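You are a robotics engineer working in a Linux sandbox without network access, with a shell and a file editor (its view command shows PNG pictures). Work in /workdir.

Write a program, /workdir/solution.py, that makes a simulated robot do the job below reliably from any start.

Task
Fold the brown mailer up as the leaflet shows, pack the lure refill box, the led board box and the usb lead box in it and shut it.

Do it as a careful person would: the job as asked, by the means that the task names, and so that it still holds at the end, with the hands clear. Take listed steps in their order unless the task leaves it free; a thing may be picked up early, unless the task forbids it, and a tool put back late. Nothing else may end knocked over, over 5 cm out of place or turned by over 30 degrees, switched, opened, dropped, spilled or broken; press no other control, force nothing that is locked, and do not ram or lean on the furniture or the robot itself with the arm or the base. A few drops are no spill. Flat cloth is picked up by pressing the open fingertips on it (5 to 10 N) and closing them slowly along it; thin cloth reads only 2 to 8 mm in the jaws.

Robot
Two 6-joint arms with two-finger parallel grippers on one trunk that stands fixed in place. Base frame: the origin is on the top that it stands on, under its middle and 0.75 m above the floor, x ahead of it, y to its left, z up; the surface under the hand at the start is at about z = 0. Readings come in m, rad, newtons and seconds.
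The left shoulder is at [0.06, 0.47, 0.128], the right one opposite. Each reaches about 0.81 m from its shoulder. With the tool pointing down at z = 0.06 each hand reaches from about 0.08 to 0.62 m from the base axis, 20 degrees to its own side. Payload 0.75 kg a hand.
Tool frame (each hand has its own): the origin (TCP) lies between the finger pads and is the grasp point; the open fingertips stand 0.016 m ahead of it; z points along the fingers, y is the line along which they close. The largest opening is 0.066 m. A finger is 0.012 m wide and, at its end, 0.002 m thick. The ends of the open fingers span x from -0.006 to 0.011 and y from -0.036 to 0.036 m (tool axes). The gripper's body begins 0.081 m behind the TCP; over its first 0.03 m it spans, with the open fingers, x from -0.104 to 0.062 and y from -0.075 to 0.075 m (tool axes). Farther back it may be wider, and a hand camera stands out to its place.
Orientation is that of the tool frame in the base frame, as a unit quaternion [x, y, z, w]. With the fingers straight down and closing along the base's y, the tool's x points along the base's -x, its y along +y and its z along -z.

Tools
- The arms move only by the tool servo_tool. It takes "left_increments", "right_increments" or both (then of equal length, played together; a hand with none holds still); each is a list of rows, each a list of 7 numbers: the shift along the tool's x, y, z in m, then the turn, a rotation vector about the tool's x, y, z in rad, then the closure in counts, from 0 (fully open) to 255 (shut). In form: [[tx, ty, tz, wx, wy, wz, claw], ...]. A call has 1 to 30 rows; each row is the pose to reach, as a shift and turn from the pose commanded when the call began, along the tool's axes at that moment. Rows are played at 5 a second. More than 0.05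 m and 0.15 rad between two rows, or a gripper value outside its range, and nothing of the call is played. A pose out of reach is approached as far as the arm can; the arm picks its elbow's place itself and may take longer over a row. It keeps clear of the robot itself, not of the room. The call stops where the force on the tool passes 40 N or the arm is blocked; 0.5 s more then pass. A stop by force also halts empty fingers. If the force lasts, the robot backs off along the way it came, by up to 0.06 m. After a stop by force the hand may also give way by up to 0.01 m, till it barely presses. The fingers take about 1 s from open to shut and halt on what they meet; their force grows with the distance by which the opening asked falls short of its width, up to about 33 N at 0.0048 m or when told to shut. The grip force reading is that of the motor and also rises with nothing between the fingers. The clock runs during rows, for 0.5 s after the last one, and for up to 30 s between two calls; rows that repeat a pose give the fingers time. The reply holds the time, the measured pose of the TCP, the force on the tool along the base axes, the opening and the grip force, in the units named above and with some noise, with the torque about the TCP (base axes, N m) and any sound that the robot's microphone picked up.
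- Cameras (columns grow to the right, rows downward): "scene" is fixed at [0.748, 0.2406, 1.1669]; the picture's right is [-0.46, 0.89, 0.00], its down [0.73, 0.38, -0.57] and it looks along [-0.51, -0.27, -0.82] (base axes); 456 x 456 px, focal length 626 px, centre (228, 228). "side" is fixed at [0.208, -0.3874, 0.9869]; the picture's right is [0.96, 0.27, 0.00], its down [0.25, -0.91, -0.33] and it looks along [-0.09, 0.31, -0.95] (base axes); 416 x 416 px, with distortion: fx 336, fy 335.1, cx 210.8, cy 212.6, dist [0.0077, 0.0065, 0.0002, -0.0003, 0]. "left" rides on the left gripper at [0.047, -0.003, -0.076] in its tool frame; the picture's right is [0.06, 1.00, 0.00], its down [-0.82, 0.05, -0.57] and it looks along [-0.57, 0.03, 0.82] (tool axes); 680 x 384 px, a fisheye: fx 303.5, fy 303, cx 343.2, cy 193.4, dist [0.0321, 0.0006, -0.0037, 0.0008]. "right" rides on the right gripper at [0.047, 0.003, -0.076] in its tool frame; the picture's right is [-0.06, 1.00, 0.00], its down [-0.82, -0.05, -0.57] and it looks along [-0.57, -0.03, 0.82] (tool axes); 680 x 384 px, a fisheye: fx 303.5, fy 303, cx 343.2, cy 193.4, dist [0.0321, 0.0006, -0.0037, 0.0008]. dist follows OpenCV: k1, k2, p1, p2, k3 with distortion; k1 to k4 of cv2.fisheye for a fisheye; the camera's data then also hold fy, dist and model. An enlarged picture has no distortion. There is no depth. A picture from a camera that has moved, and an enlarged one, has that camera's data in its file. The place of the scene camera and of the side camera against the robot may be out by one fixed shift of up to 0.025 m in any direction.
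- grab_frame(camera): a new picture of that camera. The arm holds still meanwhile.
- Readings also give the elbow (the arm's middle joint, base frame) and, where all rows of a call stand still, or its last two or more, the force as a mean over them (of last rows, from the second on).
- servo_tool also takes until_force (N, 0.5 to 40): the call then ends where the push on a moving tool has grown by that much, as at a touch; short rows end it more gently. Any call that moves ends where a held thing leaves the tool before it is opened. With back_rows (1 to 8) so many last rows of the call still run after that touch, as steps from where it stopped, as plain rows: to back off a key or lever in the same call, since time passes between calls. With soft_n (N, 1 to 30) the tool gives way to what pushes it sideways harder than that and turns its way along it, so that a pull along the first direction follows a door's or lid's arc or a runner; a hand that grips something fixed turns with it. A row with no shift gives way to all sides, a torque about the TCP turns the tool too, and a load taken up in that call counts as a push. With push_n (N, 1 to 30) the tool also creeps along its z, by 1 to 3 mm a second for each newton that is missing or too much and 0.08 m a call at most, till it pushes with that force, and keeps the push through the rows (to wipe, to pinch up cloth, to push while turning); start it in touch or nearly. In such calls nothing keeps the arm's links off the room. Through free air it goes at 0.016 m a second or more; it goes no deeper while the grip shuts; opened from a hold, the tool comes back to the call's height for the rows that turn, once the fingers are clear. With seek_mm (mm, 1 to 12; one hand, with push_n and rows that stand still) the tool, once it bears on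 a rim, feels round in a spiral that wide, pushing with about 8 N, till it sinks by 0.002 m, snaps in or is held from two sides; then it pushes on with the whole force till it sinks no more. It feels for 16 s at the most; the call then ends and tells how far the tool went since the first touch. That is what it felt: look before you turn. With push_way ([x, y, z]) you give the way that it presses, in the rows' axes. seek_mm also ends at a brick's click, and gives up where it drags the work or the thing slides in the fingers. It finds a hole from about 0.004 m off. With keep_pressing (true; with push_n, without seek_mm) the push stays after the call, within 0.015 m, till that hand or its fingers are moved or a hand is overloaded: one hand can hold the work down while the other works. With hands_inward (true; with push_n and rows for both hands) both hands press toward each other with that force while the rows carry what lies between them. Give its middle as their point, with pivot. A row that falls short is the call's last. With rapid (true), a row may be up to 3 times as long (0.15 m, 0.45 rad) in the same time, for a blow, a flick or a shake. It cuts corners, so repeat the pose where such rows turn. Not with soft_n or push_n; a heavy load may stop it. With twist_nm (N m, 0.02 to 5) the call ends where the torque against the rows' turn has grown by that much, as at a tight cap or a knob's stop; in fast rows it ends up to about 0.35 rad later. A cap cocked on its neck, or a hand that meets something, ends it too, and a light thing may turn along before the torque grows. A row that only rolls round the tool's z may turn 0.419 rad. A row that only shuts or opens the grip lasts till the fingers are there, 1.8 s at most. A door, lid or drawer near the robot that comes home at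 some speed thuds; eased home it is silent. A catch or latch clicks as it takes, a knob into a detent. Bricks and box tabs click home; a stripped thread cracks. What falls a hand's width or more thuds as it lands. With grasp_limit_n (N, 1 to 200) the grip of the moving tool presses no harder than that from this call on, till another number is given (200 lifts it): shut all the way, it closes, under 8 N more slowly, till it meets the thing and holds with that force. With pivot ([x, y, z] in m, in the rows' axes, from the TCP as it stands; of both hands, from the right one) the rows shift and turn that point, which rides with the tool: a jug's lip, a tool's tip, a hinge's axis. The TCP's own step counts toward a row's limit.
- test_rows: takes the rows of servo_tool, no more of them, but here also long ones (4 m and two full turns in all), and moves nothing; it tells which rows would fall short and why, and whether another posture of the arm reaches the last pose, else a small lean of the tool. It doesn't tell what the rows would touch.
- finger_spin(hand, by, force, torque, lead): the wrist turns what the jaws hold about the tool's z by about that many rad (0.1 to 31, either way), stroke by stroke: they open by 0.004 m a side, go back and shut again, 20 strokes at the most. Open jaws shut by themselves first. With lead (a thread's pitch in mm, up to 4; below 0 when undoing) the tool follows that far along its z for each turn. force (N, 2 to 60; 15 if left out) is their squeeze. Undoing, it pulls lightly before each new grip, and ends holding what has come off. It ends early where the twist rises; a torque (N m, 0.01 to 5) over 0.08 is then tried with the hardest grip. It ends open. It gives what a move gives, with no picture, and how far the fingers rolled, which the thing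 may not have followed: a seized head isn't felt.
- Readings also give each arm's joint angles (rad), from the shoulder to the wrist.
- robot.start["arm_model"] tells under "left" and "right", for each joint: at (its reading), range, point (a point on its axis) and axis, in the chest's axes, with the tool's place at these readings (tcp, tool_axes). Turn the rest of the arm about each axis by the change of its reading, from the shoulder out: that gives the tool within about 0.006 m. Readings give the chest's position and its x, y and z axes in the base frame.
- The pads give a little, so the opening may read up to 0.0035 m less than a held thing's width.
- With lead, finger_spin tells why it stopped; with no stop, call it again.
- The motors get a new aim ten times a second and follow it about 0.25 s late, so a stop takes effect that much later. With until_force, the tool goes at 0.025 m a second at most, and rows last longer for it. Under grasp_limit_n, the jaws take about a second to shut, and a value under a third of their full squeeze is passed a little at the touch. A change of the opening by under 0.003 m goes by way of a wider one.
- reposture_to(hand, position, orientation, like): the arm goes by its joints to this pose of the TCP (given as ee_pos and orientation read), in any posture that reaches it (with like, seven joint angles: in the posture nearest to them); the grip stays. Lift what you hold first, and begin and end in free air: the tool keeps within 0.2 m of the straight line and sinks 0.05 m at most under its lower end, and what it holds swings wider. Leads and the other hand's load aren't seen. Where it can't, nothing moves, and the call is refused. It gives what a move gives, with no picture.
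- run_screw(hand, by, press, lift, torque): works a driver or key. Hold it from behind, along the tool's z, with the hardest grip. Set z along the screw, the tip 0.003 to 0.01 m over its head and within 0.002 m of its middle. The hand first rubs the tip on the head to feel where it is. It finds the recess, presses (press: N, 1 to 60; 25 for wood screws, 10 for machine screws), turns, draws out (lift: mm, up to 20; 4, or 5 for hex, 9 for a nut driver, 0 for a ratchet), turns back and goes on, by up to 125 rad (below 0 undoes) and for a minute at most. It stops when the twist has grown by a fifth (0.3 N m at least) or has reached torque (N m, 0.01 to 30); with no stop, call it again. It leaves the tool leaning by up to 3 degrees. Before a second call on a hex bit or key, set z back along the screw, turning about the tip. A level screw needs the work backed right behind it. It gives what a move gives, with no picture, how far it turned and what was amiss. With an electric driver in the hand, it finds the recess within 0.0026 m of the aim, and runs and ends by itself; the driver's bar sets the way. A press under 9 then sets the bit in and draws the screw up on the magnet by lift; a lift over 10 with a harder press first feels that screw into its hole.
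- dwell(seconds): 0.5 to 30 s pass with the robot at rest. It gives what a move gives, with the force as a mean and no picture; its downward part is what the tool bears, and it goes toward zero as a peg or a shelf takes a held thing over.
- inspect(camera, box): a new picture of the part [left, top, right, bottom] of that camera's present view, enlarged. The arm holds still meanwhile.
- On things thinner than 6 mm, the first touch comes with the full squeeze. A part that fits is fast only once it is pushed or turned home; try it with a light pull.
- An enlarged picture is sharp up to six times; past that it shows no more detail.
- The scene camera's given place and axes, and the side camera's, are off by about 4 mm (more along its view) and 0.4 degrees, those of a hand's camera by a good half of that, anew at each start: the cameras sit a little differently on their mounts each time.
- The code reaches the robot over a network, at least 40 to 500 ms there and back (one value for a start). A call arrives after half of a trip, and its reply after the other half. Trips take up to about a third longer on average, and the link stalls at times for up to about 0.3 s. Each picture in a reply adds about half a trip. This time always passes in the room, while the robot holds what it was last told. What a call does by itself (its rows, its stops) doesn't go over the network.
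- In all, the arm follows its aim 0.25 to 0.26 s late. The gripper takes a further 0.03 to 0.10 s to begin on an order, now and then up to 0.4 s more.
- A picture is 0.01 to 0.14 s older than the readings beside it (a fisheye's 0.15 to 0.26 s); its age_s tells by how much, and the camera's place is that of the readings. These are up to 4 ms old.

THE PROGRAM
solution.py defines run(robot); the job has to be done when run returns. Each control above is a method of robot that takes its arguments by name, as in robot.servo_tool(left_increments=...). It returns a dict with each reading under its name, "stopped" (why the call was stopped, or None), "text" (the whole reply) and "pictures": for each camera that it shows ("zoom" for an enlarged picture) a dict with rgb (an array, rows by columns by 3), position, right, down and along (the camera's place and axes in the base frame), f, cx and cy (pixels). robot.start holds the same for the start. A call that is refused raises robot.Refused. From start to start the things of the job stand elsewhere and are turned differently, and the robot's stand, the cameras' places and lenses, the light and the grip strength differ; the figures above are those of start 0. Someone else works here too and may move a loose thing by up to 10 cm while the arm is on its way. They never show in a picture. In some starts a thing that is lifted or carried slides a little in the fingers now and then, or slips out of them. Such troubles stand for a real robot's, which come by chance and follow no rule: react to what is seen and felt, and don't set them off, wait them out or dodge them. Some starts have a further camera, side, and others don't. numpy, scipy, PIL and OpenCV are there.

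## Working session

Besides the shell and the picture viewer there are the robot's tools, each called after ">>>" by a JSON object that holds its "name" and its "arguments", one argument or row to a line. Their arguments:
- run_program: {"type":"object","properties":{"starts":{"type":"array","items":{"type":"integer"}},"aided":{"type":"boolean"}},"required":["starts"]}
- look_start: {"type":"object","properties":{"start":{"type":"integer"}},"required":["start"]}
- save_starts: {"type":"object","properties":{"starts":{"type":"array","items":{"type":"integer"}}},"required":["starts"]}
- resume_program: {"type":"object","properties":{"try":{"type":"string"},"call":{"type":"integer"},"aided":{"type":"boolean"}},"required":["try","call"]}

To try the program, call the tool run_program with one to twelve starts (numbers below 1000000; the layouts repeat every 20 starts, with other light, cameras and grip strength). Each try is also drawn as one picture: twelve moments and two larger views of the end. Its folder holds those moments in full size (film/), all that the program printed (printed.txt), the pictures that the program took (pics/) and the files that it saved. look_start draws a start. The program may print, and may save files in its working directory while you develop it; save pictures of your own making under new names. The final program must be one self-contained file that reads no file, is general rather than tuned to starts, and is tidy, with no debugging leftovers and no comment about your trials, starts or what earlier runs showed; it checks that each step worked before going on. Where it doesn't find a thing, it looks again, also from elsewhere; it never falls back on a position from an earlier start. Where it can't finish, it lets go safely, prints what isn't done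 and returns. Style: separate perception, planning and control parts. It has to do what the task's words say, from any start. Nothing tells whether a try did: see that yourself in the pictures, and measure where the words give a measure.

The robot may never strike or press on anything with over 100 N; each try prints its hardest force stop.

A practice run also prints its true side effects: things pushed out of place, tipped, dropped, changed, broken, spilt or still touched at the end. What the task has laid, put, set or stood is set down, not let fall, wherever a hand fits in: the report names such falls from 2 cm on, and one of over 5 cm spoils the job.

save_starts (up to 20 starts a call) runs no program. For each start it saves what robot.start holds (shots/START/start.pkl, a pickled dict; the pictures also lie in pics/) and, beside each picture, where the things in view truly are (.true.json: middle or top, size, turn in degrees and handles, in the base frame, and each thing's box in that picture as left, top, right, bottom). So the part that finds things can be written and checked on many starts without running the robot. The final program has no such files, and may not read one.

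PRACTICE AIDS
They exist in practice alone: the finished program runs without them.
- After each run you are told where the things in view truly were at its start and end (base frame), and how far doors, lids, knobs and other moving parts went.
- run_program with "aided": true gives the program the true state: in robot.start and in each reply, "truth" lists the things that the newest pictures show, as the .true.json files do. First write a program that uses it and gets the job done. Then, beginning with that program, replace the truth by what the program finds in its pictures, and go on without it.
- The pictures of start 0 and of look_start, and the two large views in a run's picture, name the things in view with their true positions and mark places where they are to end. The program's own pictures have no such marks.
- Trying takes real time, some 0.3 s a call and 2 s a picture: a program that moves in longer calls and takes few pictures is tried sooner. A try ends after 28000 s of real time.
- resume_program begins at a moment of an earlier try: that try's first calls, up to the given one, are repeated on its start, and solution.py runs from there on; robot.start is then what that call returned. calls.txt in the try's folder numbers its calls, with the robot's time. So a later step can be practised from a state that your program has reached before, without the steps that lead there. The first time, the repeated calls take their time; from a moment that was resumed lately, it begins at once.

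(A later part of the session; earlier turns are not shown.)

>>> {"name": "run_program", "arguments": {
  "starts": [40,42,43,44,45,46,48,51,53,56]
}}

```text
start 40: the program ran to its end; ended at 977 s after 500 calls; force stops 8, the hardest at 49 N; side effects: none; picture: runs/059_start40/film.png
truly, at the start (base frame, m): brown mailer middle [0.086, -0.189, 0.002], turned 33.0 degrees; lure refill box middle [0.309, 0.133, 0.02], turned 112.0 degrees; brown mailer inside top [0.084, -0.186, 0.003], turned 33.0 degrees; led board box middle [0.23, 0.095, 0.02], turned 116.0 degrees; usb lead box middle [0.151, 0.057, 0.021], turned 119.0 degrees; spares board middle [0.23, 0.095, 0.006], turned 116.0 degrees; brown mailer right inner wall middle [0.249, -0.083, 0.002], turned to 0.0 degrees (shut 90.0, open 0.0); brown mailer right wall top middle [0.22, -0.102, 0.002], turned to 0.0 degrees (shut 90.0, open 0.0); brown mailer right front ear middle [0.23, -0.199, 0.002], turned to -0.0 degrees (shut 90.0, open 0.0); brown mailer right outer wall middle [0.191, -0.121, 0.002], turned to -0.0 degrees (shut 90.0, open 0.0); brown mailer right back ear middle [0.135, -0.054, 0.002], turned to 0.0 degrees (shut 90.0, open 0.0); brown mailer front wall middle [0.134, -0.263, 0.002], turned to 0.0 degrees (shut 90.0, open 0.0); brown mailer right lid wing middle [0.079, 0.015, 0.002], turned to 0.0 degrees (shut 90.0, open 0.0); brown mailer left front ear middle [0.037, -0.325, 0.002], turned to -0.0 degrees (shut 90.0, open 0.0); brown mailer back wall middle [0.038, -0.116, 0.002], turned to -0.0 degrees (shut 90.0, open 0.0); brown mailer lid middle [-0.009, -0.043, 0.002], turned to -0.0 degrees (shut 90.0, open 0.0)
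truly, at the end (base frame, m): brown mailer middle [0.203, -0.155, 0.002], turned 158.0 degrees; lure refill box middle [0.306, 0.142, 0.02], turned 103.0 degrees; brown mailer inside top [0.202, -0.159, 0.003], turned 158.0 degrees; led board box middle [0.222, 0.116, 0.02], turned 107.0 degrees; usb lead box middle [0.138, 0.09, 0.021], turned 111.0 degrees; brown mailer left inner wall middle [0.315, -0.2, 0.069], turned to 66.1 degrees (shut 90.0, open 0.0); brown mailer left wall top middle [0.335, -0.208, 0.046], turned to 31.8 degrees (shut 90.0, open 0.0); brown mailer right front ear middle [0.133, -0.091, 0.034], turned to 91.9 degrees (shut 90.0, open 0.0); brown mailer left lid wing middle [0.269, -0.275, 0.116], turned to 0.6 degrees (shut 90.0, open 0.0); brown mailer front wall middle [0.225, -0.101, 0.033], turned to 85.2 degrees (shut 90.0, open 0.0); brown mailer left front ear middle [0.299, -0.157, 0.034], turned to 90.3 degrees (shut 90.0, open 0.0); brown mailer left outer wall middle [0.312, -0.199, 0.022], turned to 40.4 degrees (shut 90.0, open 0.0); brown mailer left back ear middle [0.276, -0.228, 0.037], turned to 78.2 degrees (shut 90.0, open 0.0); brown mailer right back ear middle [0.105, -0.16, 0.037], turned to 90.1 degrees (shut 90.0, open 0.0); brown mailer right outer wall middle [0.087, -0.109, 0.002], turned to 0.1 degrees (shut 90.0, open 0.0); brown mailer right lid wing middle [0.073, -0.197, 0.116], turned to 1.0 degrees (shut 90.0, open 0.0)
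truly, parts that move: brown mailer right inner wall turns from 90 (shut) to 0 (open) degrees: 0 at the start, -0.1 to 1.1 on the way, 0.8 at the end; brown mailer right wall top turns from 90 (shut) to 0 (open) degrees: 0 at the start, 0 to 1.3 on the way, 0.9 at the end; brown mailer right front ear turns from 90 (shut) to 0 (open) degrees: -0 at the start, -17.5 to 169 on the way, 91.9 at the end; brown mailer right outer wall turns from 90 (shut) to 0 (open) degrees: -0 at the start, -0.1 to 3.2 on the way, 0.1 at the end; brown mailer right back ear turns from 90 (shut) to 0 (open) degrees: 0 at the start, -10.5 to 166.3 on the way, 90.1 at the end; brown mailer front wall turns from 90 (shut) to 0 (open) degrees: 0 at the start, 0 to 142.8 on the way, 85.2 at the end; brown mailer right lid wing turns from 90 (shut) to 0 (open) degrees: 0 at the start, 0 to 1.5 on the way, 1 at the end; brown mailer left front ear turns from 90 (shut) to 0 (open) degrees: -0 at the start, -17.5 to 167.2 on the way, 90.3 at the end

start 42: the program ran to its end; ended at 1190 s after 517 calls; force stops 0; side effects: none; picture: runs/059_start42/film.png
truly, at the start (base frame, m): brown mailer middle [0.231, 0.008, 0.002], turned -130.0 degrees; lure refill box middle [0.451, -0.34, 0.02], turned 81.0 degrees; brown mailer inside top [0.234, 0.006, 0.003], turned -130.0 degrees; led board box middle [0.363, -0.331, 0.02], turned 84.0 degrees; usb lead box middle [0.276, -0.323, 0.021], turned 88.0 degrees; spares board middle [0.363, -0.331, 0.006], turned 84.0 degrees; brown mailer left inner wall middle [0.355, 0.158, 0.002], turned to 0.0 degrees (shut 90.0, open 0.0); brown mailer left wall top middle [0.333, 0.131, 0.002], turned to 0.0 degrees (shut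 90.0, open 0.0); brown mailer left front ear middle [0.238, 0.152, 0.002], turned to -0.0 degrees (shut 90.0, open 0.0); brown mailer left outer wall middle [0.311, 0.104, 0.002], turned to -0.0 degrees (shut 90.0, open 0.0); brown mailer right lid wing middle [0.299, -0.184, 0.002], turned to 0.0 degrees (shut 90.0, open 0.0)
truly, at the end (base frame, m): brown mailer middle [0.347, 0.138, 0.002], turned 115.0 degrees; lure refill box middle [0.344, 0.137, 0.011], turned 25.0 degrees; brown mailer inside top [0.343, 0.136, 0.003], turned 115.0 degrees; led board box middle [0.349, 0.139, 0.027], turned 24.0 degrees; usb lead box middle [0.345, 0.138, 0.044], turned 25.0 degrees; brown mailer right wall top middle [0.308, 0.219, 0.065], turned to 82.5 degrees (shut 90.0, open 0.0); brown mailer right outer wall middle [0.307, 0.222, 0.033], turned to 89.6 degrees (shut 90.0, open 0.0); brown mailer right inner wall middle [0.31, 0.216, 0.034], turned to 96.8 degrees (shut 90.0, open 0.0); brown mailer right lid wing middle [0.313, 0.208, 0.039], turned to 100.7 degrees (shut 90.0, open 0.0); spares board middle [0.363, -0.331, 0.006], turned 84.0 degrees; brown mailer lid middle [0.346, 0.138, 0.062], turned to 91.2 degrees (shut 90.0, open 0.0); brown mailer back wall middle [0.296, 0.114, 0.033], turned to 91.2 degrees (shut 90.0, open 0.0)
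truly, parts that move: brown mailer left inner wall turns from 90 (shut) to 0 (open) degrees: 0 at the start, -0.3 to 112.3 on the way, 98.3 at the end; brown mailer left wall top turns from 90 (shut) to 0 (open) degrees: 0 at the start, 0 to 96.7 on the way, 81 at the end; brown mailer left front ear turns from 90 (shut) to 0 (open) degrees: -0 at the start, -9.7 to 169.5 on the way, 89.5 at the end; brown mailer left outer wall turns from 90 (shut) to 0 (open) degrees: -0 at the start, -13.8 to 90.5 on the way, 89.6 at the end; brown mailer right lid wing turns from 90 (shut) to 0 (open) degrees: 0 at the start, 0 to 168.7 on the way, 100.7 at the end; brown mailer front wall turns from 90 (shut) to 0 (open) degrees: 0 at the start, 0 to 139.6 on the way, 89.1 at the end; brown mailer back wall turns from 90 (shut) to 0 (open) degrees: -0 at the start, -0.1 to 149.5 on the way, 91.2 at the end; brown mailer right front ear turns from 90 (shut) to 0 (open) degrees: -0 at the start, -9.7 to 169.1 on the way, 89.5 at the end

start 43: the program ran to its end; ended at 1101 s after 523 calls; force stops 5, the hardest at 45 N; side effects: none; picture: runs/059_start43/film.png
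truly, at the start (base frame, m): brown mailer middle [0.11, 0.164, 0.002], turned -72.0 degrees; lure refill box middle [0.184, -0.284, 0.02], turned -97.0 degrees; brown mailer inside top [0.114, 0.165, 0.003], turned -72.0 degrees; led board box middle [0.272, -0.29, 0.02], turned -94.0 degrees; usb lead box middle [0.36, -0.296, 0.021], turned -90.0 degrees; mailer leaflet middle [0.539, 0.024, 0.133], turned -95.0 degrees; brown mailer right lid wing middle [0.309, 0.118, 0.002], turned to 0.0 degrees (shut 90.0, open 0.0); brown mailer right back ear middle [0.228, 0.082, 0.002], turned to 0.0 degrees (shut 90.0, open 0.0); spares board middle [0.272, -0.29, 0.006], turned -94.0 degrees; brown mailer right inner wall middle [0.171, -0.021, 0.002], turned to 0.0 degrees (shut 90.0, open 0.0); brown mailer lid middle [0.276, 0.218, 0.002], turned to -0.0 degrees (shut 90.0, open 0.0); brown mailer right wall top middle [0.16, 0.012, 0.002], turned to 0.0 degrees (shut 90.0, open 0.0); brown mailer tuck flap middle [0.355, 0.244, 0.002], turned to -0.0 degrees (shut 90.0, open 0.0); brown mailer right outer wall middle [0.149, 0.045, 0.002], turned to -0.0 degrees (shut 90.0, open 0.0); brown mailer back wall middle [0.194, 0.191, 0.002], turned to -0.0 degrees (shut 90.0, open 0.0); brown mailer right front ear middle [0.064, 0.028, 0.002], turned to -0.0 degrees (shut 90.0, open 0.0)
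truly, at the end (base frame, m): brown mailer middle [0.32, 0.086, 0.002], turned 124.0 degrees; lure refill box middle [0.318, 0.085, 0.011], turned -146.0 degrees; led board box middle [0.316, 0.085, 0.027], turned -145.0 degrees; usb lead box middle [0.318, 0.085, 0.044], turned -146.0 degrees; brown mailer right wall top middle [0.269, 0.16, 0.065], turned to 80.5 degrees (shut 90.0, open 0.0); spares board middle [0.272, -0.29, 0.006], turned -94.0 degrees; brown mailer right outer wall middle [0.267, 0.163, 0.033], turned to 89.6 degrees (shut 90.0, open 0.0); brown mailer right inner wall middle [0.271, 0.157, 0.035], turned to 98.8 degrees (shut 90.0, open 0.0); brown mailer right lid wing middle [0.274, 0.151, 0.039], turned to 95.6 degrees (shut 90.0, open 0.0); brown mailer right front ear middle [0.296, 0.178, 0.032], turned to 89.5 degrees (shut 90.0, open 0.0); brown mailer lid middle [0.32, 0.085, 0.062], turned to 91.2 degrees (shut 90.0, open 0.0)
truly, parts that move: brown mailer right lid wing turns from 90 (shut) to 0 (open) degrees: 0 at the start, -1.4 to 163.6 on the way, 95.6 at the end; brown mailer right back ear turns from 90 (shut) to 0 (open) degrees: 0 at the start, -35.7 to 171.3 on the way, 89.5 at the end; brown mailer right inner wall turns from 90 (shut) to 0 (open) degrees: 0 at the start, -0.2 to 106.9 on the way, 98.8 at the end; brown mailer lid turns from 90 (shut) to 0 (open) degrees: -0 at the start, -4.3 to 91.2 on the way, 91.2 at the end; brown mailer right wall top turns from 90 (shut) to 0 (open) degrees: 0 at the start, -1 to 97.4 on the way, 80.5 at the end; brown mailer tuck flap turns from 90 (shut) to 0 (open) degrees: -0 at the start, -0.5 to 124.1 on the way, 88.4 at the end; brown mailer right outer wall turns from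 90 (shut) to 0 (open) degrees: -0 at the start, -0.3 to 90.5 on the way, 89.6 at the end; brown mailer back wall turns from 90 (shut) to 0 (open) degrees: -0 at the start, -0.5 to 150.1 on the way, 91.2 at the end

start 44: the program ran to its end; ended at 969 s after 485 calls; force stops 1, the hardest at 44 N; side effects: none; picture: runs/059_start44/film.png
truly, at the start (base frame, m): brown mailer middle [0.269, -0.15, 0.002], turned 112.0 degrees; lure refill box middle [0.355, 0.206, 0.02], turned 37.0 degrees; brown mailer inside top [0.265, -0.152, 0.003], turned 112.0 degrees; led board box middle [0.298, 0.273, 0.02], turned 40.0 degrees; usb lead box middle [0.241, 0.34, 0.021], turned 44.0 degrees; brown mailer right front ear middle [0.305, -0.011, 0.002], turned to -0.0 degrees (shut 90.0, open 0.0); brown mailer front wall middle [0.35, -0.117, 0.002], turned to 0.0 degrees (shut 90.0, open 0.0); brown mailer right outer wall middle [0.221, -0.034, 0.002], turned to -0.0 degrees (shut 90.0, open 0.0); brown mailer right wall top middle [0.208, -0.002, 0.002], turned to 0.0 degrees (shut 90.0, open 0.0); brown mailer right inner wall middle [0.195, 0.029, 0.002], turned to 0.0 degrees (shut 90.0, open 0.0); brown mailer left front ear middle [0.393, -0.224, 0.002], turned to -0.0 degrees (shut 90.0, open 0.0); brown mailer right back ear middle [0.145, -0.077, 0.002], turned to 0.0 degrees (shut 90.0, open 0.0); brown mailer back wall middle [0.187, -0.184, 0.002], turned to -0.0 degrees (shut 90.0, open 0.0); brown mailer left outer wall middle [0.316, -0.266, 0.002], turned to -0.0 degrees (shut 90.0, open 0.0); spares board middle [0.298, 0.273, 0.006], turned 40.0 degrees; brown mailer left wall top middle [0.329, -0.298, 0.002], turned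 to 0.0 degrees (shut 90.0, open 0.0)
truly, at the end (base frame, m): brown mailer middle [0.259, -0.009, 0.002], turned 37.0 degrees; lure refill box middle [0.254, -0.002, 0.011], turned -53.0 degrees; brown mailer inside top [0.257, -0.005, 0.003], turned 37.0 degrees; led board box middle [0.252, 0.0, 0.027], turned -54.0 degrees; usb lead box middle [0.256, -0.005, 0.044], turned -53.0 degrees; brown mailer left wall top middle [0.187, -0.063, 0.065], turned to 80.4 degrees (shut 90.0, open 0.0); spares board middle [0.298, 0.273, 0.006], turned 40.0 degrees; brown mailer left front ear middle [0.206, -0.088, 0.032], turned to 89.5 degrees (shut 90.0, open 0.0); brown mailer left outer wall middle [0.184, -0.065, 0.033], turned to 89.6 degrees (shut 90.0, open 0.0); brown mailer left inner wall middle [0.19, -0.061, 0.035], turned to 98.9 degrees (shut 90.0, open 0.0); brown mailer left lid wing middle [0.194, -0.056, 0.039], turned to 93.7 degrees (shut 90.0, open 0.0)
truly, parts that move: brown mailer right front ear turns from 90 (shut) to 0 (open) degrees: -0 at the start, -4 to 167.9 on the way, 89.5 at the end; brown mailer front wall turns from 90 (shut) to 0 (open) degrees: 0 at the start, 0 to 135.3 on the way, 89.1 at the end; brown mailer right outer wall turns from 90 (shut) to 0 (open) degrees: -0 at the start, -0.3 to 90.4 on the way, 89.6 at the end; brown mailer right wall top turns from 90 (shut) to 0 (open) degrees: 0 at the start, -1.4 to 99.3 on the way, 82.1 at the end; brown mailer right inner wall turns from 90 (shut) to 0 (open) degrees: 0 at the start, 0 to 104.8 on the way, 97.2 at the end; brown mailer left front ear turns from 90 (shut) to 0 (open) degrees: -0 at the start, -1.7 to 172 on the way, 89.5 at the end; brown mailer right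 back ear turns from 90 (shut) to 0 (open) degrees: 0 at the start, -52.8 to 162.9 on the way, 89.5 at the end; brown mailer back wall turns from 90 (shut) to 0 (open) degrees: -0 at the start, -0.2 to 154.8 on the way, 91.2 at the end

start 45: the program ran to its end; ended at 1129 s after 494 calls; force stops 2, the hardest at 45 N; side effects: none; picture: runs/059_start45/film.png
truly, at the start (base frame, m): brown mailer middle [0.111, -0.163, 0.002], turned 71.0 degrees; lure refill box middle [0.407, 0.157, 0.02], turned 166.0 degrees; brown mailer inside top [0.107, -0.162, 0.003], turned 71.0 degrees; led board box middle [0.391, 0.07, 0.02], turned 170.0 degrees; usb lead box middle [0.375, -0.016, 0.021], turned 173.0 degrees; spares board middle [0.391, 0.07, 0.006], turned 170.0 degrees; brown mailer right inner wall middle [0.175, 0.02, 0.002], turned to 0.0 degrees (shut 90.0, open 0.0); brown mailer right front ear middle [0.23, -0.084, 0.002], turned to -0.0 degrees (shut 90.0, open 0.0); brown mailer right wall top middle [0.163, -0.013, 0.002], turned to 0.0 degrees (shut 90.0, open 0.0); brown mailer front wall middle [0.193, -0.192, 0.002], turned to 0.0 degrees (shut 90.0, open 0.0); brown mailer right outer wall middle [0.152, -0.045, 0.002], turned to -0.0 degrees (shut 90.0, open 0.0); brown mailer left front ear middle [0.154, -0.301, 0.002], turned to -0.0 degrees (shut 90.0, open 0.0); brown mailer right back ear middle [0.067, -0.026, 0.002], turned to 0.0 degrees (shut 90.0, open 0.0); brown mailer left outer wall middle [0.069, -0.281, 0.002], turned to -0.0 degrees (shut 90.0, open 0.0); brown mailer left wall top middle [0.058, -0.314, 0.002], turned to 0.0 degrees (shut 90.0, open 0.0); brown mailer left inner wall middle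 [0.046, -0.347, 0.002], turned to 0.0 degrees (shut 90.0, open 0.0)
truly, at the end (base frame, m): brown mailer middle [0.19, 0.174, 0.002], turned -155.0 degrees; lure refill box middle [0.189, 0.167, 0.011], turned 116.0 degrees; brown mailer inside top [0.192, 0.17, 0.003], turned -155.0 degrees; led board box middle [0.192, 0.168, 0.027], turned 116.0 degrees; usb lead box middle [0.193, 0.168, 0.044], turned 116.0 degrees; brown mailer lid middle [0.19, 0.173, 0.062], turned to 91.3 degrees (shut 90.0, open 0.0); brown mailer front wall middle [0.166, 0.225, 0.033], turned to 89.1 degrees (shut 90.0, open 0.0); brown mailer tuck flap middle [0.167, 0.223, 0.032], turned to 88.3 degrees (shut 90.0, open 0.0); brown mailer left wall top middle [0.272, 0.212, 0.065], turned to 80.2 degrees (shut 90.0, open 0.0); brown mailer right wall top middle [0.109, 0.135, 0.065], turned to 82.9 degrees (shut 90.0, open 0.0); brown mailer left front ear middle [0.258, 0.241, 0.032], turned to 89.5 degrees (shut 90.0, open 0.0); brown mailer right front ear middle [0.095, 0.164, 0.032], turned to 89.5 degrees (shut 90.0, open 0.0); brown mailer left lid wing middle [0.263, 0.207, 0.039], turned to 94.4 degrees (shut 90.0, open 0.0); brown mailer right lid wing middle [0.119, 0.139, 0.039], turned to 97.1 degrees (shut 90.0, open 0.0); brown mailer left inner wall middle [0.268, 0.211, 0.035], turned to 99.1 degrees (shut 90.0, open 0.0); brown mailer left outer wall middle [0.275, 0.214, 0.033], turned to 89.6 degrees (shut 90.0, open 0.0)
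truly, parts that move: brown mailer right inner wall turns from 90 (shut) to 0 (open) degrees: 0 at the start, -0.1 to 100.4 on the way, 96.4 at the end; brown mailer right front ear turns from 90 (shut) to 0 (open) degrees: -0 at the start, -13 to 170.9 on the way, 89.5 at the end; brown mailer right wall top turns from 90 (shut) to 0 (open) degrees: 0 at the start, -1.4 to 98.2 on the way, 82.9 at the end; brown mailer front wall turns from 90 (shut) to 0 (open) degrees: 0 at the start, -0.1 to 141.2 on the way, 89.1 at the end; brown mailer right outer wall turns from 90 (shut) to 0 (open) degrees: -0 at the start, -0.2 to 90.4 on the way, 89.6 at the end; brown mailer left front ear turns from 90 (shut) to 0 (open) degrees: -0 at the start, -13 to 169.3 on the way, 89.5 at the end; brown mailer right back ear turns from 90 (shut) to 0 (open) degrees: 0 at the start, -36.6 to 163.3 on the way, 89.5 at the end; brown mailer left outer wall turns from 90 (shut) to 0 (open) degrees: -0 at the start, -0.2 to 90.5 on the way, 89.6 at the end

start 46: the program ran to its end; ended at 756 s after 408 calls; force stops 3, the hardest at 45 N; side effects: spares board was pushed out of place; picture: runs/059_start46/film.png
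truly, at the start (base frame, m): brown mailer middle [0.103, -0.186, 0.002], turned 52.0 degrees; lure refill box middle [0.114, 0.207, 0.02], turned -129.0 degrees; brown mailer inside top [0.099, -0.184, 0.003], turned 52.0 degrees; led board box middle [0.186, 0.156, 0.02], turned -126.0 degrees; usb lead box middle [0.257, 0.104, 0.021], turned -122.0 degrees; brown mailer right front ear middle [0.242, -0.149, 0.002], turned to -0.0 degrees (shut 90.0, open 0.0); brown mailer right wall top middle [0.201, -0.061, 0.002], turned to 0.0 degrees (shut 90.0, open 0.0); brown mailer right inner wall middle [0.222, -0.034, 0.002], turned to 0.0 degrees (shut 90.0, open 0.0); brown mailer right outer wall middle [0.18, -0.088, 0.002], turned to -0.0 degrees (shut 90.0, open 0.0); spares board middle [0.186, 0.156, 0.006], turned -126.0 degrees; brown mailer front wall middle [0.172, -0.24, 0.002], turned to 0.0 degrees (shut 90.0, open 0.0); brown mailer right back ear middle [0.105, -0.042, 0.002], turned to 0.0 degrees (shut 90.0, open 0.0); brown mailer left front ear middle [0.1, -0.33, 0.002], turned to -0.0 degrees (shut 90.0, open 0.0); brown mailer back wall middle [0.033, -0.132, 0.002], turned to -0.0 degrees (shut 90.0, open 0.0); brown mailer right lid wing middle [0.03, 0.004, 0.002], turned to 0.0 degrees (shut 90.0, open 0.0); brown mailer left outer wall middle [0.025, -0.285, 0.002], turned to -0.0 degrees (shut 90.0, open 0.0)
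truly, at the end (base frame, m): brown mailer middle [0.138, -0.118, 0.002], turned 36.0 degrees; lure refill box middle [0.042, 0.3, 0.02], turned -163.0 degrees; brown mailer inside top [0.135, -0.115, 0.003], turned 36.0 degrees; led board box middle [0.073, 0.219, 0.02], turned -159.0 degrees; usb lead box middle [0.105, 0.137, 0.021], turned -156.0 degrees; brown mailer tuck flap middle [0.095, -0.059, 0.202], turned to 0.8 degrees (shut 90.0, open 0.0); brown mailer left lid wing middle [0.014, -0.127, 0.119], turned to 1.2 degrees (shut 90.0, open 0.0); brown mailer left wall top middle [0.065, -0.171, 0.065], turned to 81.1 degrees (shut 90.0, open 0.0); spares board middle [0.073, 0.219, 0.006], turned -159.0 degrees; brown mailer left front ear middle [0.084, -0.198, 0.033], turned to 89.5 degrees (shut 90.0, open 0.0); brown mailer lid middle [0.099, -0.065, 0.119], turned to -0.7 degrees (shut 90.0, open 0.0); brown mailer front wall middle [0.172, -0.165, 0.033], turned to 87.3 degrees (shut 90.0, open 0.0); brown mailer left inner wall middle [0.068, -0.169, 0.035], turned to 98.2 degrees (shut 90.0, open 0.0); brown mailer left outer wall middle [0.062, -0.173, 0.033], turned to 89.6 degrees (shut 90.0, open 0.0); brown mailer right lid wing middle [0.184, -0.003, 0.12], turned to 1.0 degrees (shut 90.0, open 0.0); brown mailer right wall top middle [0.211, -0.065, 0.065], turned to 82.2 degrees (shut 90.0, open 0.0)
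truly, parts that move: brown mailer right front ear turns from 90 (shut) to 0 (open) degrees: -0 at the start, -13.8 to 170 on the way, 89.5 at the end; brown mailer right wall top turns from 90 (shut) to 0 (open) degrees: 0 at the start, 0 to 97.9 on the way, 82.2 at the end; brown mailer right inner wall turns from 90 (shut) to 0 (open) degrees: 0 at the start, 0 to 104.1 on the way, 97 at the end; brown mailer right outer wall turns from 90 (shut) to 0 (open) degrees: -0 at the start, -0.1 to 90.4 on the way, 89.6 at the end; brown mailer front wall turns from 90 (shut) to 0 (open) degrees: 0 at the start, 0 to 141.6 on the way, 87.3 at the end; brown mailer right back ear turns from 90 (shut) to 0 (open) degrees: 0 at the start, -28 to 162.6 on the way, 89.5 at the end; brown mailer left front ear turns from 90 (shut) to 0 (open) degrees: -0 at the start, -13.8 to 169.6 on the way, 89.5 at the end; brown mailer back wall turns from 90 (shut) to 0 (open) degrees: -0 at the start, -0.6 to 148.3 on the way, 85.7 at the end

start 48: the program ran to its end; ended at 1298 s after 509 calls; force stops 1, the hardest at 43 N; side effects: none; picture: runs/059_start48/film.png
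truly, at the start (base frame, m): brown mailer middle [0.206, -0.016, 0.002], turned -109.0 degrees; lure refill box middle [0.133, -0.321, 0.02], turned -94.0 degrees; brown mailer inside top [0.21, -0.018, 0.003], turned -109.0 degrees; led board box middle [0.221, -0.322, 0.02], turned -91.0 degrees; usb lead box middle [0.309, -0.323, 0.021], turned -87.0 degrees; spares board middle [0.221, -0.322, 0.006], turned -91.0 degrees; brown mailer right lid wing middle [0.337, -0.172, 0.002], turned to 0.0 degrees (shut 90.0, open 0.0); brown mailer right inner wall middle [0.143, -0.2, 0.002], turned to 0.0 degrees (shut 90.0, open 0.0); brown mailer right back ear middle [0.251, -0.153, 0.002], turned to 0.0 degrees (shut 90.0, open 0.0); brown mailer right wall top middle [0.154, -0.168, 0.002], turned to 0.0 degrees (shut 90.0, open 0.0); brown mailer right outer wall middle [0.166, -0.135, 0.002], turned to -0.0 degrees (shut 90.0, open 0.0); brown mailer lid middle [0.371, -0.073, 0.002], turned to -0.0 degrees (shut 90.0, open 0.0); brown mailer left inner wall middle [0.269, 0.167, 0.002], turned to 0.0 degrees (shut 90.0, open 0.0); brown mailer tuck flap middle [0.449, -0.099, 0.002], turned to -0.0 degrees (shut 90.0, open 0.0); brown mailer back wall middle [0.29, -0.045, 0.002], turned to -0.0 degrees (shut 90.0, open 0.0); brown mailer right front ear middle [0.087, -0.097, 0.002], turned to -0.0 degrees (shut 90.0, open 0.0)
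truly, at the end (base frame, m): brown mailer middle [0.4, -0.087, 0.002], turned 59.0 degrees; lure refill box middle [0.395, -0.085, 0.011], turned 148.0 degrees; brown mailer inside top [0.396, -0.085, 0.003], turned 59.0 degrees; led board box middle [0.4, -0.087, 0.027], turned 148.0 degrees; usb lead box middle [0.397, -0.084, 0.044], turned 148.0 degrees; spares board middle [0.221, -0.322, 0.006], turned -91.0 degrees; brown mailer left wall top middle [0.353, -0.164, 0.065], turned to 80.1 degrees (shut 90.0, open 0.0); brown mailer left back ear middle [0.326, -0.148, 0.031], turned to 89.5 degrees (shut 90.0, open 0.0); brown mailer left outer wall middle [0.351, -0.167, 0.033], turned to 89.6 degrees (shut 90.0, open 0.0); brown mailer left lid wing middle [0.357, -0.156, 0.039], turned to 92.5 degrees (shut 90.0, open 0.0); brown mailer left inner wall middle [0.354, -0.161, 0.035], turned to 99.2 degrees (shut 90.0, open 0.0); brown mailer left front ear middle [0.38, -0.181, 0.032], turned to 89.5 degrees (shut 90.0, open 0.0)
truly, parts that move: brown mailer right lid wing turns from 90 (shut) to 0 (open) degrees: 0 at the start, -0.8 to 165.2 on the way, 95.7 at the end; brown mailer right inner wall turns from 90 (shut) to 0 (open) degrees: 0 at the start, -0.1 to 105.9 on the way, 96.2 at the end; brown mailer right back ear turns from 90 (shut) to 0 (open) degrees: 0 at the start, -52.1 to 164.5 on the way, 89.5 at the end; brown mailer right wall top turns from 90 (shut) to 0 (open) degrees: 0 at the start, -1 to 98.8 on the way, 83.1 at the end; brown mailer right outer wall turns from 90 (shut) to 0 (open) degrees: -0 at the start, -0.1 to 90.4 on the way, 89.6 at the end; brown mailer lid turns from 90 (shut) to 0 (open) degrees: -0 at the start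, -1.9 to 91.3 on the way, 91.2 at the end; brown mailer left inner wall turns from 90 (shut) to 0 (open) degrees: 0 at the start, -0.3 to 109.3 on the way, 99.2 at the end; brown mailer tuck flap turns from 90 (shut) to 0 (open) degrees: -0 at the start, -0 to 136.7 on the way, 88.4 at the end

start 51: the program ran to its end; ended at 1074 s after 510 calls; force stops 1, the hardest at 42 N; side effects: none; picture: runs/059_start51/film.png
truly, at the start (base frame, m): brown mailer middle [0.242, 0.095, 0.002], turned -63.0 degrees; lure refill box middle [0.35, -0.252, 0.02], turned 128.0 degrees; brown mailer inside top [0.246, 0.097, 0.003], turned -63.0 degrees; led board box middle [0.284, -0.311, 0.02], turned 132.0 degrees; usb lead box middle [0.218, -0.37, 0.021], turned 135.0 degrees; brown mailer right outer wall middle [0.299, -0.016, 0.002], turned to -0.0 degrees (shut 90.0, open 0.0); brown mailer right wall top middle [0.315, -0.047, 0.002], turned to 0.0 degrees (shut 90.0, open 0.0); brown mailer right front ear middle [0.218, -0.047, 0.002], turned to -0.0 degrees (shut 90.0, open 0.0); brown mailer right inner wall middle [0.331, -0.078, 0.002], turned to 0.0 degrees (shut 90.0, open 0.0); brown mailer right back ear middle [0.372, 0.032, 0.002], turned to 0.0 degrees (shut 90.0, open 0.0); brown mailer front wall middle [0.164, 0.055, 0.002], turned to 0.0 degrees (shut 90.0, open 0.0); brown mailer back wall middle [0.32, 0.135, 0.002], turned to -0.0 degrees (shut 90.0, open 0.0); brown mailer right lid wing middle [0.446, 0.081, 0.002], turned to 0.0 degrees (shut 90.0, open 0.0); brown mailer lid middle [0.397, 0.175, 0.002], turned to -0.0 degrees (shut 90.0, open 0.0); spares board middle [0.284, -0.311, 0.006], turned 132.0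 degrees; brown mailer left outer wall middle [0.185, 0.206, 0.002], turned to -0.0 degrees (shut 90.0, open 0.0)
truly, at the end (base frame, m): brown mailer middle [0.392, 0.157, 0.002], turned -166.0 degrees; lure refill box middle [0.391, 0.155, 0.011], turned 104.0 degrees; brown mailer inside top [0.393, 0.153, 0.003], turned -166.0 degrees; led board box middle [0.391, 0.154, 0.027], turned -75.0 degrees; usb lead box middle [0.392, 0.151, 0.044], turned -75.0 degrees; spares board middle [0.284, -0.311, 0.006], turned 132.0 degrees
truly, parts that move: brown mailer right outer wall turns from 90 (shut) to 0 (open) degrees: -0 at the start, -0.1 to 90.4 on the way, 89.6 at the end; brown mailer right wall top turns from 90 (shut) to 0 (open) degrees: 0 at the start, -0.8 to 97 on the way, 80.4 at the end; brown mailer right front ear turns from 90 (shut) to 0 (open) degrees: -0 at the start, -3 to 169 on the way, 89.5 at the end; brown mailer right inner wall turns from 90 (shut) to 0 (open) degrees: 0 at the start, 0 to 100.6 on the way, 98.8 at the end; brown mailer right back ear turns from 90 (shut) to 0 (open) degrees: 0 at the start, -39.9 to 165.4 on the way, 89.5 at the end; brown mailer front wall turns from 90 (shut) to 0 (open) degrees: 0 at the start, 0 to 136.1 on the way, 89.1 at the end; brown mailer back wall turns from 90 (shut) to 0 (open) degrees: -0 at the start, -0.2 to 151.3 on the way, 90.9 at the end; brown mailer right lid wing turns from 90 (shut) to 0 (open) degrees: 0 at the start, 0 to 161.6 on the way, 94.3 at the end

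start 53: the program ran to its end; ended at 1159 s after 546 calls; force stops 3, the hardest at 41 N; side effects: none; picture: runs/059_start53/film.png
truly, at the start (base frame, m): brown mailer middle [0.075, -0.229, 0.002], turned 18.0 degrees; lure refill box middle [0.137, 0.162, 0.02], turned -113.0 degrees; brown mailer inside top [0.074, -0.226, 0.003], turned 18.0 degrees; led board box middle [0.22, 0.132, 0.02], turned -109.0 degrees; usb lead box middle [0.303, 0.103, 0.021], turned -106.0 degrees; spares board middle [0.22, 0.132, 0.006], turned -109.0 degrees; brown mailer right inner wall middle [0.26, -0.169, 0.002], turned to 0.0 degrees (shut 90.0, open 0.0); brown mailer right front ear middle [0.212, -0.276, 0.002], turned to -0.0 degrees (shut 90.0, open 0.0); brown mailer right wall top middle [0.227, -0.18, 0.002], turned to 0.0 degrees (shut 90.0, open 0.0); brown mailer right outer wall middle [0.194, -0.191, 0.002], turned to -0.0 degrees (shut 90.0, open 0.0); brown mailer right lid wing middle [0.121, -0.031, 0.002], turned to 0.0 degrees (shut 90.0, open 0.0); brown mailer right back ear middle [0.158, -0.111, 0.002], turned to 0.0 degrees (shut 90.0, open 0.0); brown mailer front wall middle [0.103, -0.313, 0.002], turned to 0.0 degrees (shut 90.0, open 0.0); brown mailer back wall middle [0.048, -0.146, 0.002], turned to -0.0 degrees (shut 90.0, open 0.0); brown mailer lid middle [0.021, -0.064, 0.002], turned to -0.0 degrees (shut 90.0, open 0.0); brown mailer tuck flap middle [-0.005, 0.015, 0.002], turned to -0.0 degrees (shut 90.0, open 0.0)
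truly, at the end (base frame, m): brown mailer middle [0.21, -0.194, 0.002], turned -30.0 degrees; lure refill box middle [0.211, -0.193, 0.011], turned -120.0 degrees; brown mailer inside top [0.212, -0.19, 0.003], turned -30.0 degrees; led board box middle [0.212, -0.191, 0.027], turned -120.0 degrees; usb lead box middle [0.211, -0.194, 0.044], turned -120.0 degrees; brown mailer left wall top middle [0.132, -0.148, 0.065], turned to 79.4 degrees (shut 90.0, open 0.0); brown mailer left front ear middle [0.116, -0.176, 0.032], turned to 89.5 degrees (shut 90.0, open 0.0); brown mailer front wall middle [0.181, -0.243, 0.033], turned to 89.1 degrees (shut 90.0, open 0.0); brown mailer tuck flap middle [0.182, -0.24, 0.032], turned to 88.3 degrees (shut 90.0, open 0.0); brown mailer lid middle [0.21, -0.193, 0.062], turned to 91.3 degrees (shut 90.0, open 0.0); brown mailer left lid wing middle [0.142, -0.153, 0.039], turned to 97.1 degrees (shut 90.0, open 0.0); brown mailer left inner wall middle [0.135, -0.15, 0.035], turned to 99.8 degrees (shut 90.0, open 0.0); brown mailer left outer wall middle [0.129, -0.146, 0.033], turned to 89.7 degrees (shut 90.0, open 0.0); spares board middle [0.22, 0.133, 0.006], turned -110.0 degrees; brown mailer right wall top middle [0.287, -0.239, 0.065], turned to 90.8 degrees (shut 90.0, open 0.0)
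truly, parts that move: brown mailer right inner wall turns from 90 (shut) to 0 (open) degrees: 0 at the start, 0 to 110.1 on the way, 88.5 at the end; brown mailer right front ear turns from 90 (shut) to 0 (open) degrees: -0 at the start, -5.9 to 169.4 on the way, 89.5 at the end; brown mailer right wall top turns from 90 (shut) to 0 (open) degrees: 0 at the start, -0.6 to 94.8 on the way, 90.8 at the end; brown mailer right outer wall turns from 90 (shut) to 0 (open) degrees: -0 at the start, -0.1 to 90.5 on the way, 89.6 at the end; brown mailer right lid wing turns from 90 (shut) to 0 (open) degrees: 0 at the start, 0 to 160.9 on the way, 94.4 at the end; brown mailer right back ear turns from 90 (shut) to 0 (open) degrees: 0 at the start, -26.3 to 164.1 on the way, 89.5 at the end; brown mailer front wall turns from 90 (shut) to 0 (open) degrees: 0 at the start, 0 to 137.8 on the way, 89.1 at the end; brown mailer back wall turns from 90 (shut) to 0 (open) degrees: -0 at the start, -0.3 to 147.2 on the way, 91.1 at the end

start 56: the program ran to its end; ended at 961 s after 480 calls; force stops 0; side effects: none; picture: runs/059_start56/film.png
truly, at the start (base frame, m): brown mailer middle [0.184, 0.079, 0.002], turned -71.0 degrees; lure refill box middle [0.264, -0.35, 0.02], turned -90.0 degrees; brown mailer inside top [0.187, 0.08, 0.003], turned -71.0 degrees; led board box middle [0.352, -0.344, 0.02], turned -86.0 degrees; usb lead box middle [0.44, -0.338, 0.021], turned -83.0 degrees; spares board middle [0.352, -0.344, 0.006], turned -86.0 degrees; brown mailer left lid wing middle [0.316, 0.234, 0.002], turned to 0.0 degrees (shut 90.0, open 0.0); brown mailer left back ear middle [0.229, 0.216, 0.002], turned to 0.0 degrees (shut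 90.0, open 0.0); brown mailer tuck flap middle [0.427, 0.161, 0.002], turned to -0.0 degrees (shut 90.0, open 0.0); brown mailer lid middle [0.349, 0.135, 0.002], turned to -0.0 degrees (shut 90.0, open 0.0); brown mailer left inner wall middle [0.122, 0.263, 0.002], turned to 0.0 degrees (shut 90.0, open 0.0); brown mailer left wall top middle [0.133, 0.23, 0.002], turned to 0.0 degrees (shut 90.0, open 0.0); brown mailer left outer wall middle [0.144, 0.197, 0.002], turned to -0.0 degrees (shut 90.0, open 0.0)
truly, at the end (base frame, m): brown mailer middle [0.371, -0.06, 0.002], turned 70.0 degrees; lure refill box middle [0.367, -0.056, 0.011], turned 161.0 degrees; brown mailer inside top [0.368, -0.058, 0.003], turned 70.0 degrees; led board box middle [0.368, -0.056, 0.027], turned 160.0 degrees; usb lead box middle [0.365, -0.058, 0.044], turned 161.0 degrees; brown mailer left wall top middle [0.341, -0.145, 0.065], turned to 80.1 degrees (shut 90.0, open 0.0); spares board middle [0.352, -0.344, 0.006], turned -86.0 degrees; brown mailer left back ear middle [0.312, -0.134, 0.031], turned to 89.5 degrees (shut 90.0, open 0.0); brown mailer left outer wall middle [0.34, -0.148, 0.033], turned to 89.6 degrees (shut 90.0, open 0.0); brown mailer left inner wall middle [0.343, -0.141, 0.035], turned to 99.1 degrees (shut 90.0, open 0.0); brown mailer left lid wing middle [0.344, -0.135, 0.039], turned to 94.0 degrees (shut 90.0, open 0.0); brown mailer left front ear middle [0.371, -0.155, 0.032], turned to 89.5 degrees (shut 90.0, open 0.0)
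truly, parts that move: brown mailer left lid wing turns from 90 (shut) to 0 (open) degrees: 0 at the start, -0.2 to 160.5 on the way, 94 at the end; brown mailer left back ear turns from 90 (shut) to 0 (open) degrees: 0 at the start, -35.4 to 157.4 on the way, 89.5 at the end; brown mailer tuck flap turns from 90 (shut) to 0 (open) degrees: -0 at the start, -0.2 to 124.2 on the way, 88.3 at the end; brown mailer lid turns from 90 (shut) to 0 (open) degrees: -0 at the start, -2.8 to 91.3 on the way, 91.3 at the end; brown mailer left inner wall turns from 90 (shut) to 0 (open) degrees: 0 at the start, 0 to 100.5 on the way, 99.1 at the end; brown mailer left wall top turns from 90 (shut) to 0 (open) degrees: 0 at the start, -1 to 98.7 on the way, 80.1 at the end; brown mailer left outer wall turns from 90 (shut) to 0 (open) degrees: -0 at the start, -9.6 to 90.4 on the way, 89.6 at the end; brown mailer left front ear turns from 90 (shut) to 0 (open) degrees: -0 at the start, -12.6 to 172 on the way, 89.5 at the end
```

```bash
cd /workdir; W=250 ./sm 059 40; echo; W=200 ./sm 059 46; tail -25 runs/059_start46/out.txt | cut -c1-160
```

```text
== cal call 42 t=80 17 @15:51:10 
pry up, front 0.05 R:-103,-10,-1 TEXT 47 [r3 r F 40 N [47] grip STOPPED r tip [106.4 -92.6 1.2] == call 50 t=94 19 @15:51:32 
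pry up, front 0.09 R:-103,-10,-1 == call 60 t=114 20 @15:52:04 
pry up, front 0.05 R:-103,-10,-1 == call 69 t=133 21 @15:52:34 
pry up, front 0.26 R:-103,-20,-1 == call 78 t=153 22 @15:53:05 
pry up, front 0.15 R:-103,0,-1 == FW=13 call 87 t=173 23 @15:53:41 
lift, front 0.78 R:-62,-16,-1 == FW=24 call 96 t=186 24 @15:54:04 
lift, front 0.81 R:-62,-16,-1 TEXT 102 [parted == FW=44 call 106 t=202 24 @15:54:31 
lift, front 0.83 R:-30,-16,-1 == FW=67 call 116 t=221 25 @15:55:06 
overfold, front 0.4 R:-45,-16,-1 TEXT 124 [r2 r F 41 N [124] back+open+leave STOPPED r tip [ 48.9 -34.5 10.5] == FW=84 LFE=-4 RFE=-3 call 132 t=257 27 @15:56:09 
 slide R:40,0,-1 [ 75.2 -176.7 33.1] -> [ 175.2 -116.7 -166.9] 22 
lift, back 1.2 R:135,52,90,0,0 L:30,0,-1 == FW=87 BW=42 LFE=-4 RFE=-5 call 159 t=325 32 @15:58:00 
 slide R:40,0,1 [ 157.8 -112.4 -168.4] -> [ 237.8 -212.4 -108.4] 7 
overfold, back 2.5 R:45,58,90,0,0 L:x=-158,y=0,180,40,180 TEXT 181 [r13 r F 43 N [181] fold STOPPED r tip [54.9 11.9 43.1] == FW=96 BW=77 call 186 t=376 41 @15:59:27 
 slide R:40,0,1 [ 212.2 -202.7 -118.3] -> [ 252.2 -222.7 -108.3] 3 
overfold, back 2.09 R:45,48,90,0,0 L:x=-158,y=0,180,40,180 TEXT 208 [r24 r F 42 N [208] fold STOPPED r tip [55.4 15.2 38.6] == FW=93 BW=84 call 213 t=431 53 @16:00:59 
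 slide R:-40,0,1 [ 229.9 -217.3 -116. ] -> [ 209.9 -237.3 134. ] 12 
fold, back ear, -1 2.03 R:180,58,135,0.3,20 L:x=150,y=0,330,16,180 == FW=85 BW=61 LBE=60 call 240 t=490 61 @16:02:46 
fold, back ear, -1 1.3 R:195,58,270,0.3,0 L:x=150,y=0,330,16,180 == FW=85 BW=55 LBE=98 call 253 t=517 63 @16:03:32 
fold, front ear, -1 1.14 R:75,0,-1 L:x=150,y=20,300,16,180 == FW=82 BW=55 LFE=92 LBE=99 call 271 t=552 67 @16:04:35 
 slide R:40,0,1 [ 202.7 -231.5 133. ] -> [ 222.7 -171.5 -17. ] 23 
fold, back ear, 1 3.59 R:0,44,135,0.3,20 L:x=-150,y=-20,90,16,180 == FW=81 BW=59 LFE=91 LBE=98 RBE=93 call 293 t=612 78 @16:06:16 
fold, front ear, 1 0.93 R:60,0,-1 L:x=-125,y=20,180,16,180 == FW=78 BW=58 LFE=91 LBE=97 RFE=93 RBE=91 call 311 t=646 80 @16:07:12 
right, back 1.29 L:165,38,225,0,0 R:x=-120,y=-20,210,32,315 == FW=79 BW=76 LFE=90 LBE=96 RFE=92 RBE=89 call 324 t=670 82 @16:07:46 
right, back 1.05 L:150,38,180,0,0 R:x=-120,y=-20,210,32,315 NT == FW=79 BW=76 LFE=90 LBE=97 RFE=92 RBE=89 call 339 t=698 85 @16:08:26 
right, back 1.01 L:150,38,135,0,0 R:x=-120,y=-20,210,32,0 NT == FW=77 BW=76 LFE=89 LBE=95 RFE=92 RBE=89 call 354 t=729 89 @16:09:08 
 slide R:40,0,1 [ 215.8 -167.7 -17.2] -> [ 215.8 -147.7 -137.2] 15 
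roll, inner, -1 0.61 L:-24,-10,1 R:-45,-12,-1 == FW=85 BW=71 LFE=91 LBE=87 LOW=52 LWT=33 LIW=64 RFE=92 RBE=91 call 405 t=819 96 @16:11:54 
 slide R:40,0,1 [ 217.5 -141.6 -136. ] -> [ 257.5 -161.6 164. ] 7 
right, back 0.49 R:135,56,45,0,0 L:x=120,y=-20,330,16,270 == FW=86 BW=76 LFE=93 LBE=87 LOW=51 LWT=35 LIW=62 RFE=90 RBE=92 call 429 t=863 102 @16:13:07 
 slide R:40,0,1 [ 259.6 -160. 165.8] -> [ 199.6 -160. 155.8] 4 
roll, inner, -1 0.25 R:0,0,-1 L:-45,-12,-1 TEXT 447 [r9 r F 48 N [447] raise STOPPED r tip [-84.8 -2.2 79.4] == FW=86 BW=75 LFE=93 LBE=87 LOW=42 LWT=33 LIW=64 RFE=91 RBE=92 call 452 t=906 106 @16:14:11 
roll, inner, -1 0.34 R:0,0,-1 L:-45,-12,-1 TEXT 463 [r11 r F 49 N [463] raise STOPPED r tip [-89.7 -1.3 77.6] == FW=87 BW=75 LFE=93 LBE=87 LOW=40 LWT=31 LIW=67 RFE=94 RBE=94 call 468 t=928 107 @16:14:50 
roll, inner, -1 0.4 R:0,0,-1 L:-60,0,-1 TEXT 479 [r10 r F 49 N [479] raise STOPPED r tip [-91.2 -1.7 77.9] == FW=86 BW=74 LFE=93 LBE=87 LOW=40 LWT=32 LIW=67 RFE=92 RBE=96 call 484 t=950 109 @16:15:26 
roll, inner, -1 0.59 R:-12,0,-1 L:-45,-24,1 TEXT 495 [r11 r F 44 N [495] raise STOPPED r tip [-90.8 -13.8 78.8] == FW=86 BW=75 LFE=92 LBE=87 LOW=41 LWT=30 LIW=67 RFE=93 RBE=90 call 500 t=975 110 @16:16:06 KeyError: dev: stuck

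== cal call 43 t=83 16 @15:51:30 
pry up, front 0.28 R:-103,-20,-1 == FW=8 call 52 t=105 18 @15:52:04 
lift, front 0.9 R:30,-16,-1 == FW=25 call 61 t=118 19 @15:52:24 
lift, front 1.31 R:62,-16,-1 TEXT 68 [parted == FW=47 call 72 t=134 20 @15:52:50 
lift, front 1.3 R:62,-16,-1 TEXT 77 [r4 r F 43 N [77] set STOPPED r tip [-60.4 -85. 1.7] == FW=48 call 80 t=145 21 @15:53:07 
lift, front 0.97 R:30,-16,-1 == FW=66 call 90 t=163 22 @15:53:38 
overfold, front 0.15 R:-45,0,-1 TEXT 97 [r2 r F 45 N [97] back+open+leave STOPPED r tip [ 46.1 -37.7 10.8] == FW=84 call 105 t=196 24 @15:54:34 
 slide R:40,0,-1 [ 90.8 -181.9 52.4] -> [ 230.8 -101.9 -177.6] 14 
lift, back 1.1 R:135,52,315,0,0 L:60,-12,-1 == FW=85 BW=42 call 131 t=259 28 @15:56:10 
 slide R:-40,0,1 [ 216.4 -89.9 -179.1] -> [ 216.4 -229.9 -109.1] 9 
overfold, back 3.04 R:45,58,90,0,0 L:x=-158,y=0,180,40,180 TEXT 153 [r13 r F 40 N [153] fold STOPPED r tip [51.5 13.3 41.4] == FW=84 BW=69 call 165 t=321 41 @15:58:02 
 slide R:40,0,1 [ 193.4 -216.9 -118.5] -> [233.4 -76.9 11.5] 14 
overfold, back 2.25 L:45,48,225,0,0 R:x=-158,y=0,210,40,180 == FW=82 BW=88 RBE=-14 call 187 t=381 51 @15:59:37 
 slide R:40,0,-1 [229. -78.7 9.8] -> [ 209. -158.7 139.8] 15 
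fold, back ear, -1 1.55 R:180,58,90,0.3,20 L:x=125,y=-20,240,0,0 == FW=83 BW=70 LBE=92 RBE=-14 call 214 t=437 59 @16:01:09 
fold, front ear, -1 1.35 R:75,0,1 L:x=125,y=-20,60,0,180 == FW=76 BW=71 LFE=93 LBE=93 RBE=-13 call 232 t=468 63 @16:02:07 
 slide R:-40,0,1 [ 200.3 -149.1 140.2] -> [ 200.3 -189.1 -69.8] 16 
fold, back ear, 1 3.93 R:15,58,180,0.3,20 L:x=-125,y=-20,180,16,180 == FW=73 BW=69 LFE=93 LBE=93 RBE=87 call 254 t=522 73 @16:03:37 
 slide R:-40,0,1 [ 198. -182. -69.5] -> [238. -62. -19.5] 7 
fold, front ear, 1 0.18 R:60,0,-1 L:x=-45,y=0,0,0,180 == FW=77 BW=71 LFE=93 LBE=91 RFE=93 RBE=87 RWT=5 call 276 t=569 79 @16:04:53 
right, back 1.0 L:165,38,180,0,0 R:x=45,y=-20,270,16,90 == FW=78 BW=89 LFE=92 LBE=90 RFE=93 RBE=87 RWT=5 call 289 t=595 81 @16:05:32 
 slide R:-40,0,-1 [243. -61.3 -20.4] -> [ 203. -201.3 109.6] 14 
roll, inner, -1 1.06 R:0,-20,-1 L:-45,-24,1 TEXT 318 [heard: click, click] == FW=86 BW=86 LFE=90 LBE=90 LOW=90 LWT=80 LIW=99 RFE=96 RBE=89 RWT=3 call 323 t=656 87 @16:07:17 
 slide R:40,0,-1 [ 207.1 -190.2 108.4] -> [ 207.1 -110.2 38.4] 13 
 slide R:40,0,-1 [ 207.9 -110. 38.1] -> [ 127.9 -110. 28.1] 6 
roll, inner, 1 2.2 L:12,0,1 R:60,0,1 TEXT 356 [the left forearm leant on something, up to 9 N] TEXT 357 [the left forearm leant on something, up to 10 N] TEXT 359 [the left forearm leant on something,
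   TEXT 363 ['the left forearm leant on something, up to 7 N']
[363] clamp l tip [ 88.2 -15.7  15.8] err [-1.4 -2.8  3.7] F [-1.  9.  1.] op 8.6
    g 23.0 
   TEXT 365 ['the left forearm leant on something, up to 32 N', 'hardest press of base, trunk or arm so far: 32 N']
[365] latch l tip [ 81.8 -12.3  17.8] err [-7.5  0.5  5.7] F [-5. -6.  4.] op 9.0
    g 23.3 
   TEXT 367 ['the left forearm leant on something, up to 7 N', 'hardest press of base, trunk or arm so far: 32 N']
  [370] NO sh0.78 mv [-5.6 -9.3  8.2] RIW~0
   TEXT 371 ['hardest press of base, trunk or arm so far: 32 N']
  [374] seen sh0.85 mv [-6.3 -8.2  8.4] RIW~0
== FW=86 BW=86 LFE=90 LBE=90 LOW=90 LWT=80 LIW=100 RFE=90 RBE=90 ROW=90 RWT=80 RIW=99 call 374 t=741 cpu=96 @16:09:48 
  locate lure refill box [ 35.3 297.1 105.3] 0.0 calls 6 true None
Held up: the lure refill box is out of reach.
  [383] seen sh0.86 mv [ 0.1 -0.9  0. ]
  locate lure refill box [ 35.4 297.2 105.4] 0.0 calls 6 true None
Held up: the lure refill box is out of reach.
  [392] seen sh0.87 mv [-0.2 -0.   0. ]
  locate lure refill box [ 35.3 297.3 105.5] 0.0 calls 6 true None
Held up: the lure refill box is out of reach.
  [401] seen sh0.87 mv [-0.1 -0.1  0. ]
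  locate lure refill box [ 35.3 297.3 105.5] 0.0 calls 6 true None
Held up: the lure refill box is out of reach.
Not done: pack the lure refill box; pack the led board box; pack the usb lead box; shut the mailer.
    snap 408 
== END FW=86 BW=86 LFE=90 LBE=90 LOW=90 LWT=80 LIW=100 RFE=90 RBE=90 ROW=90 RWT=80 RIW=99 call 408 t=741 cpu=103 @16:10:45 
```

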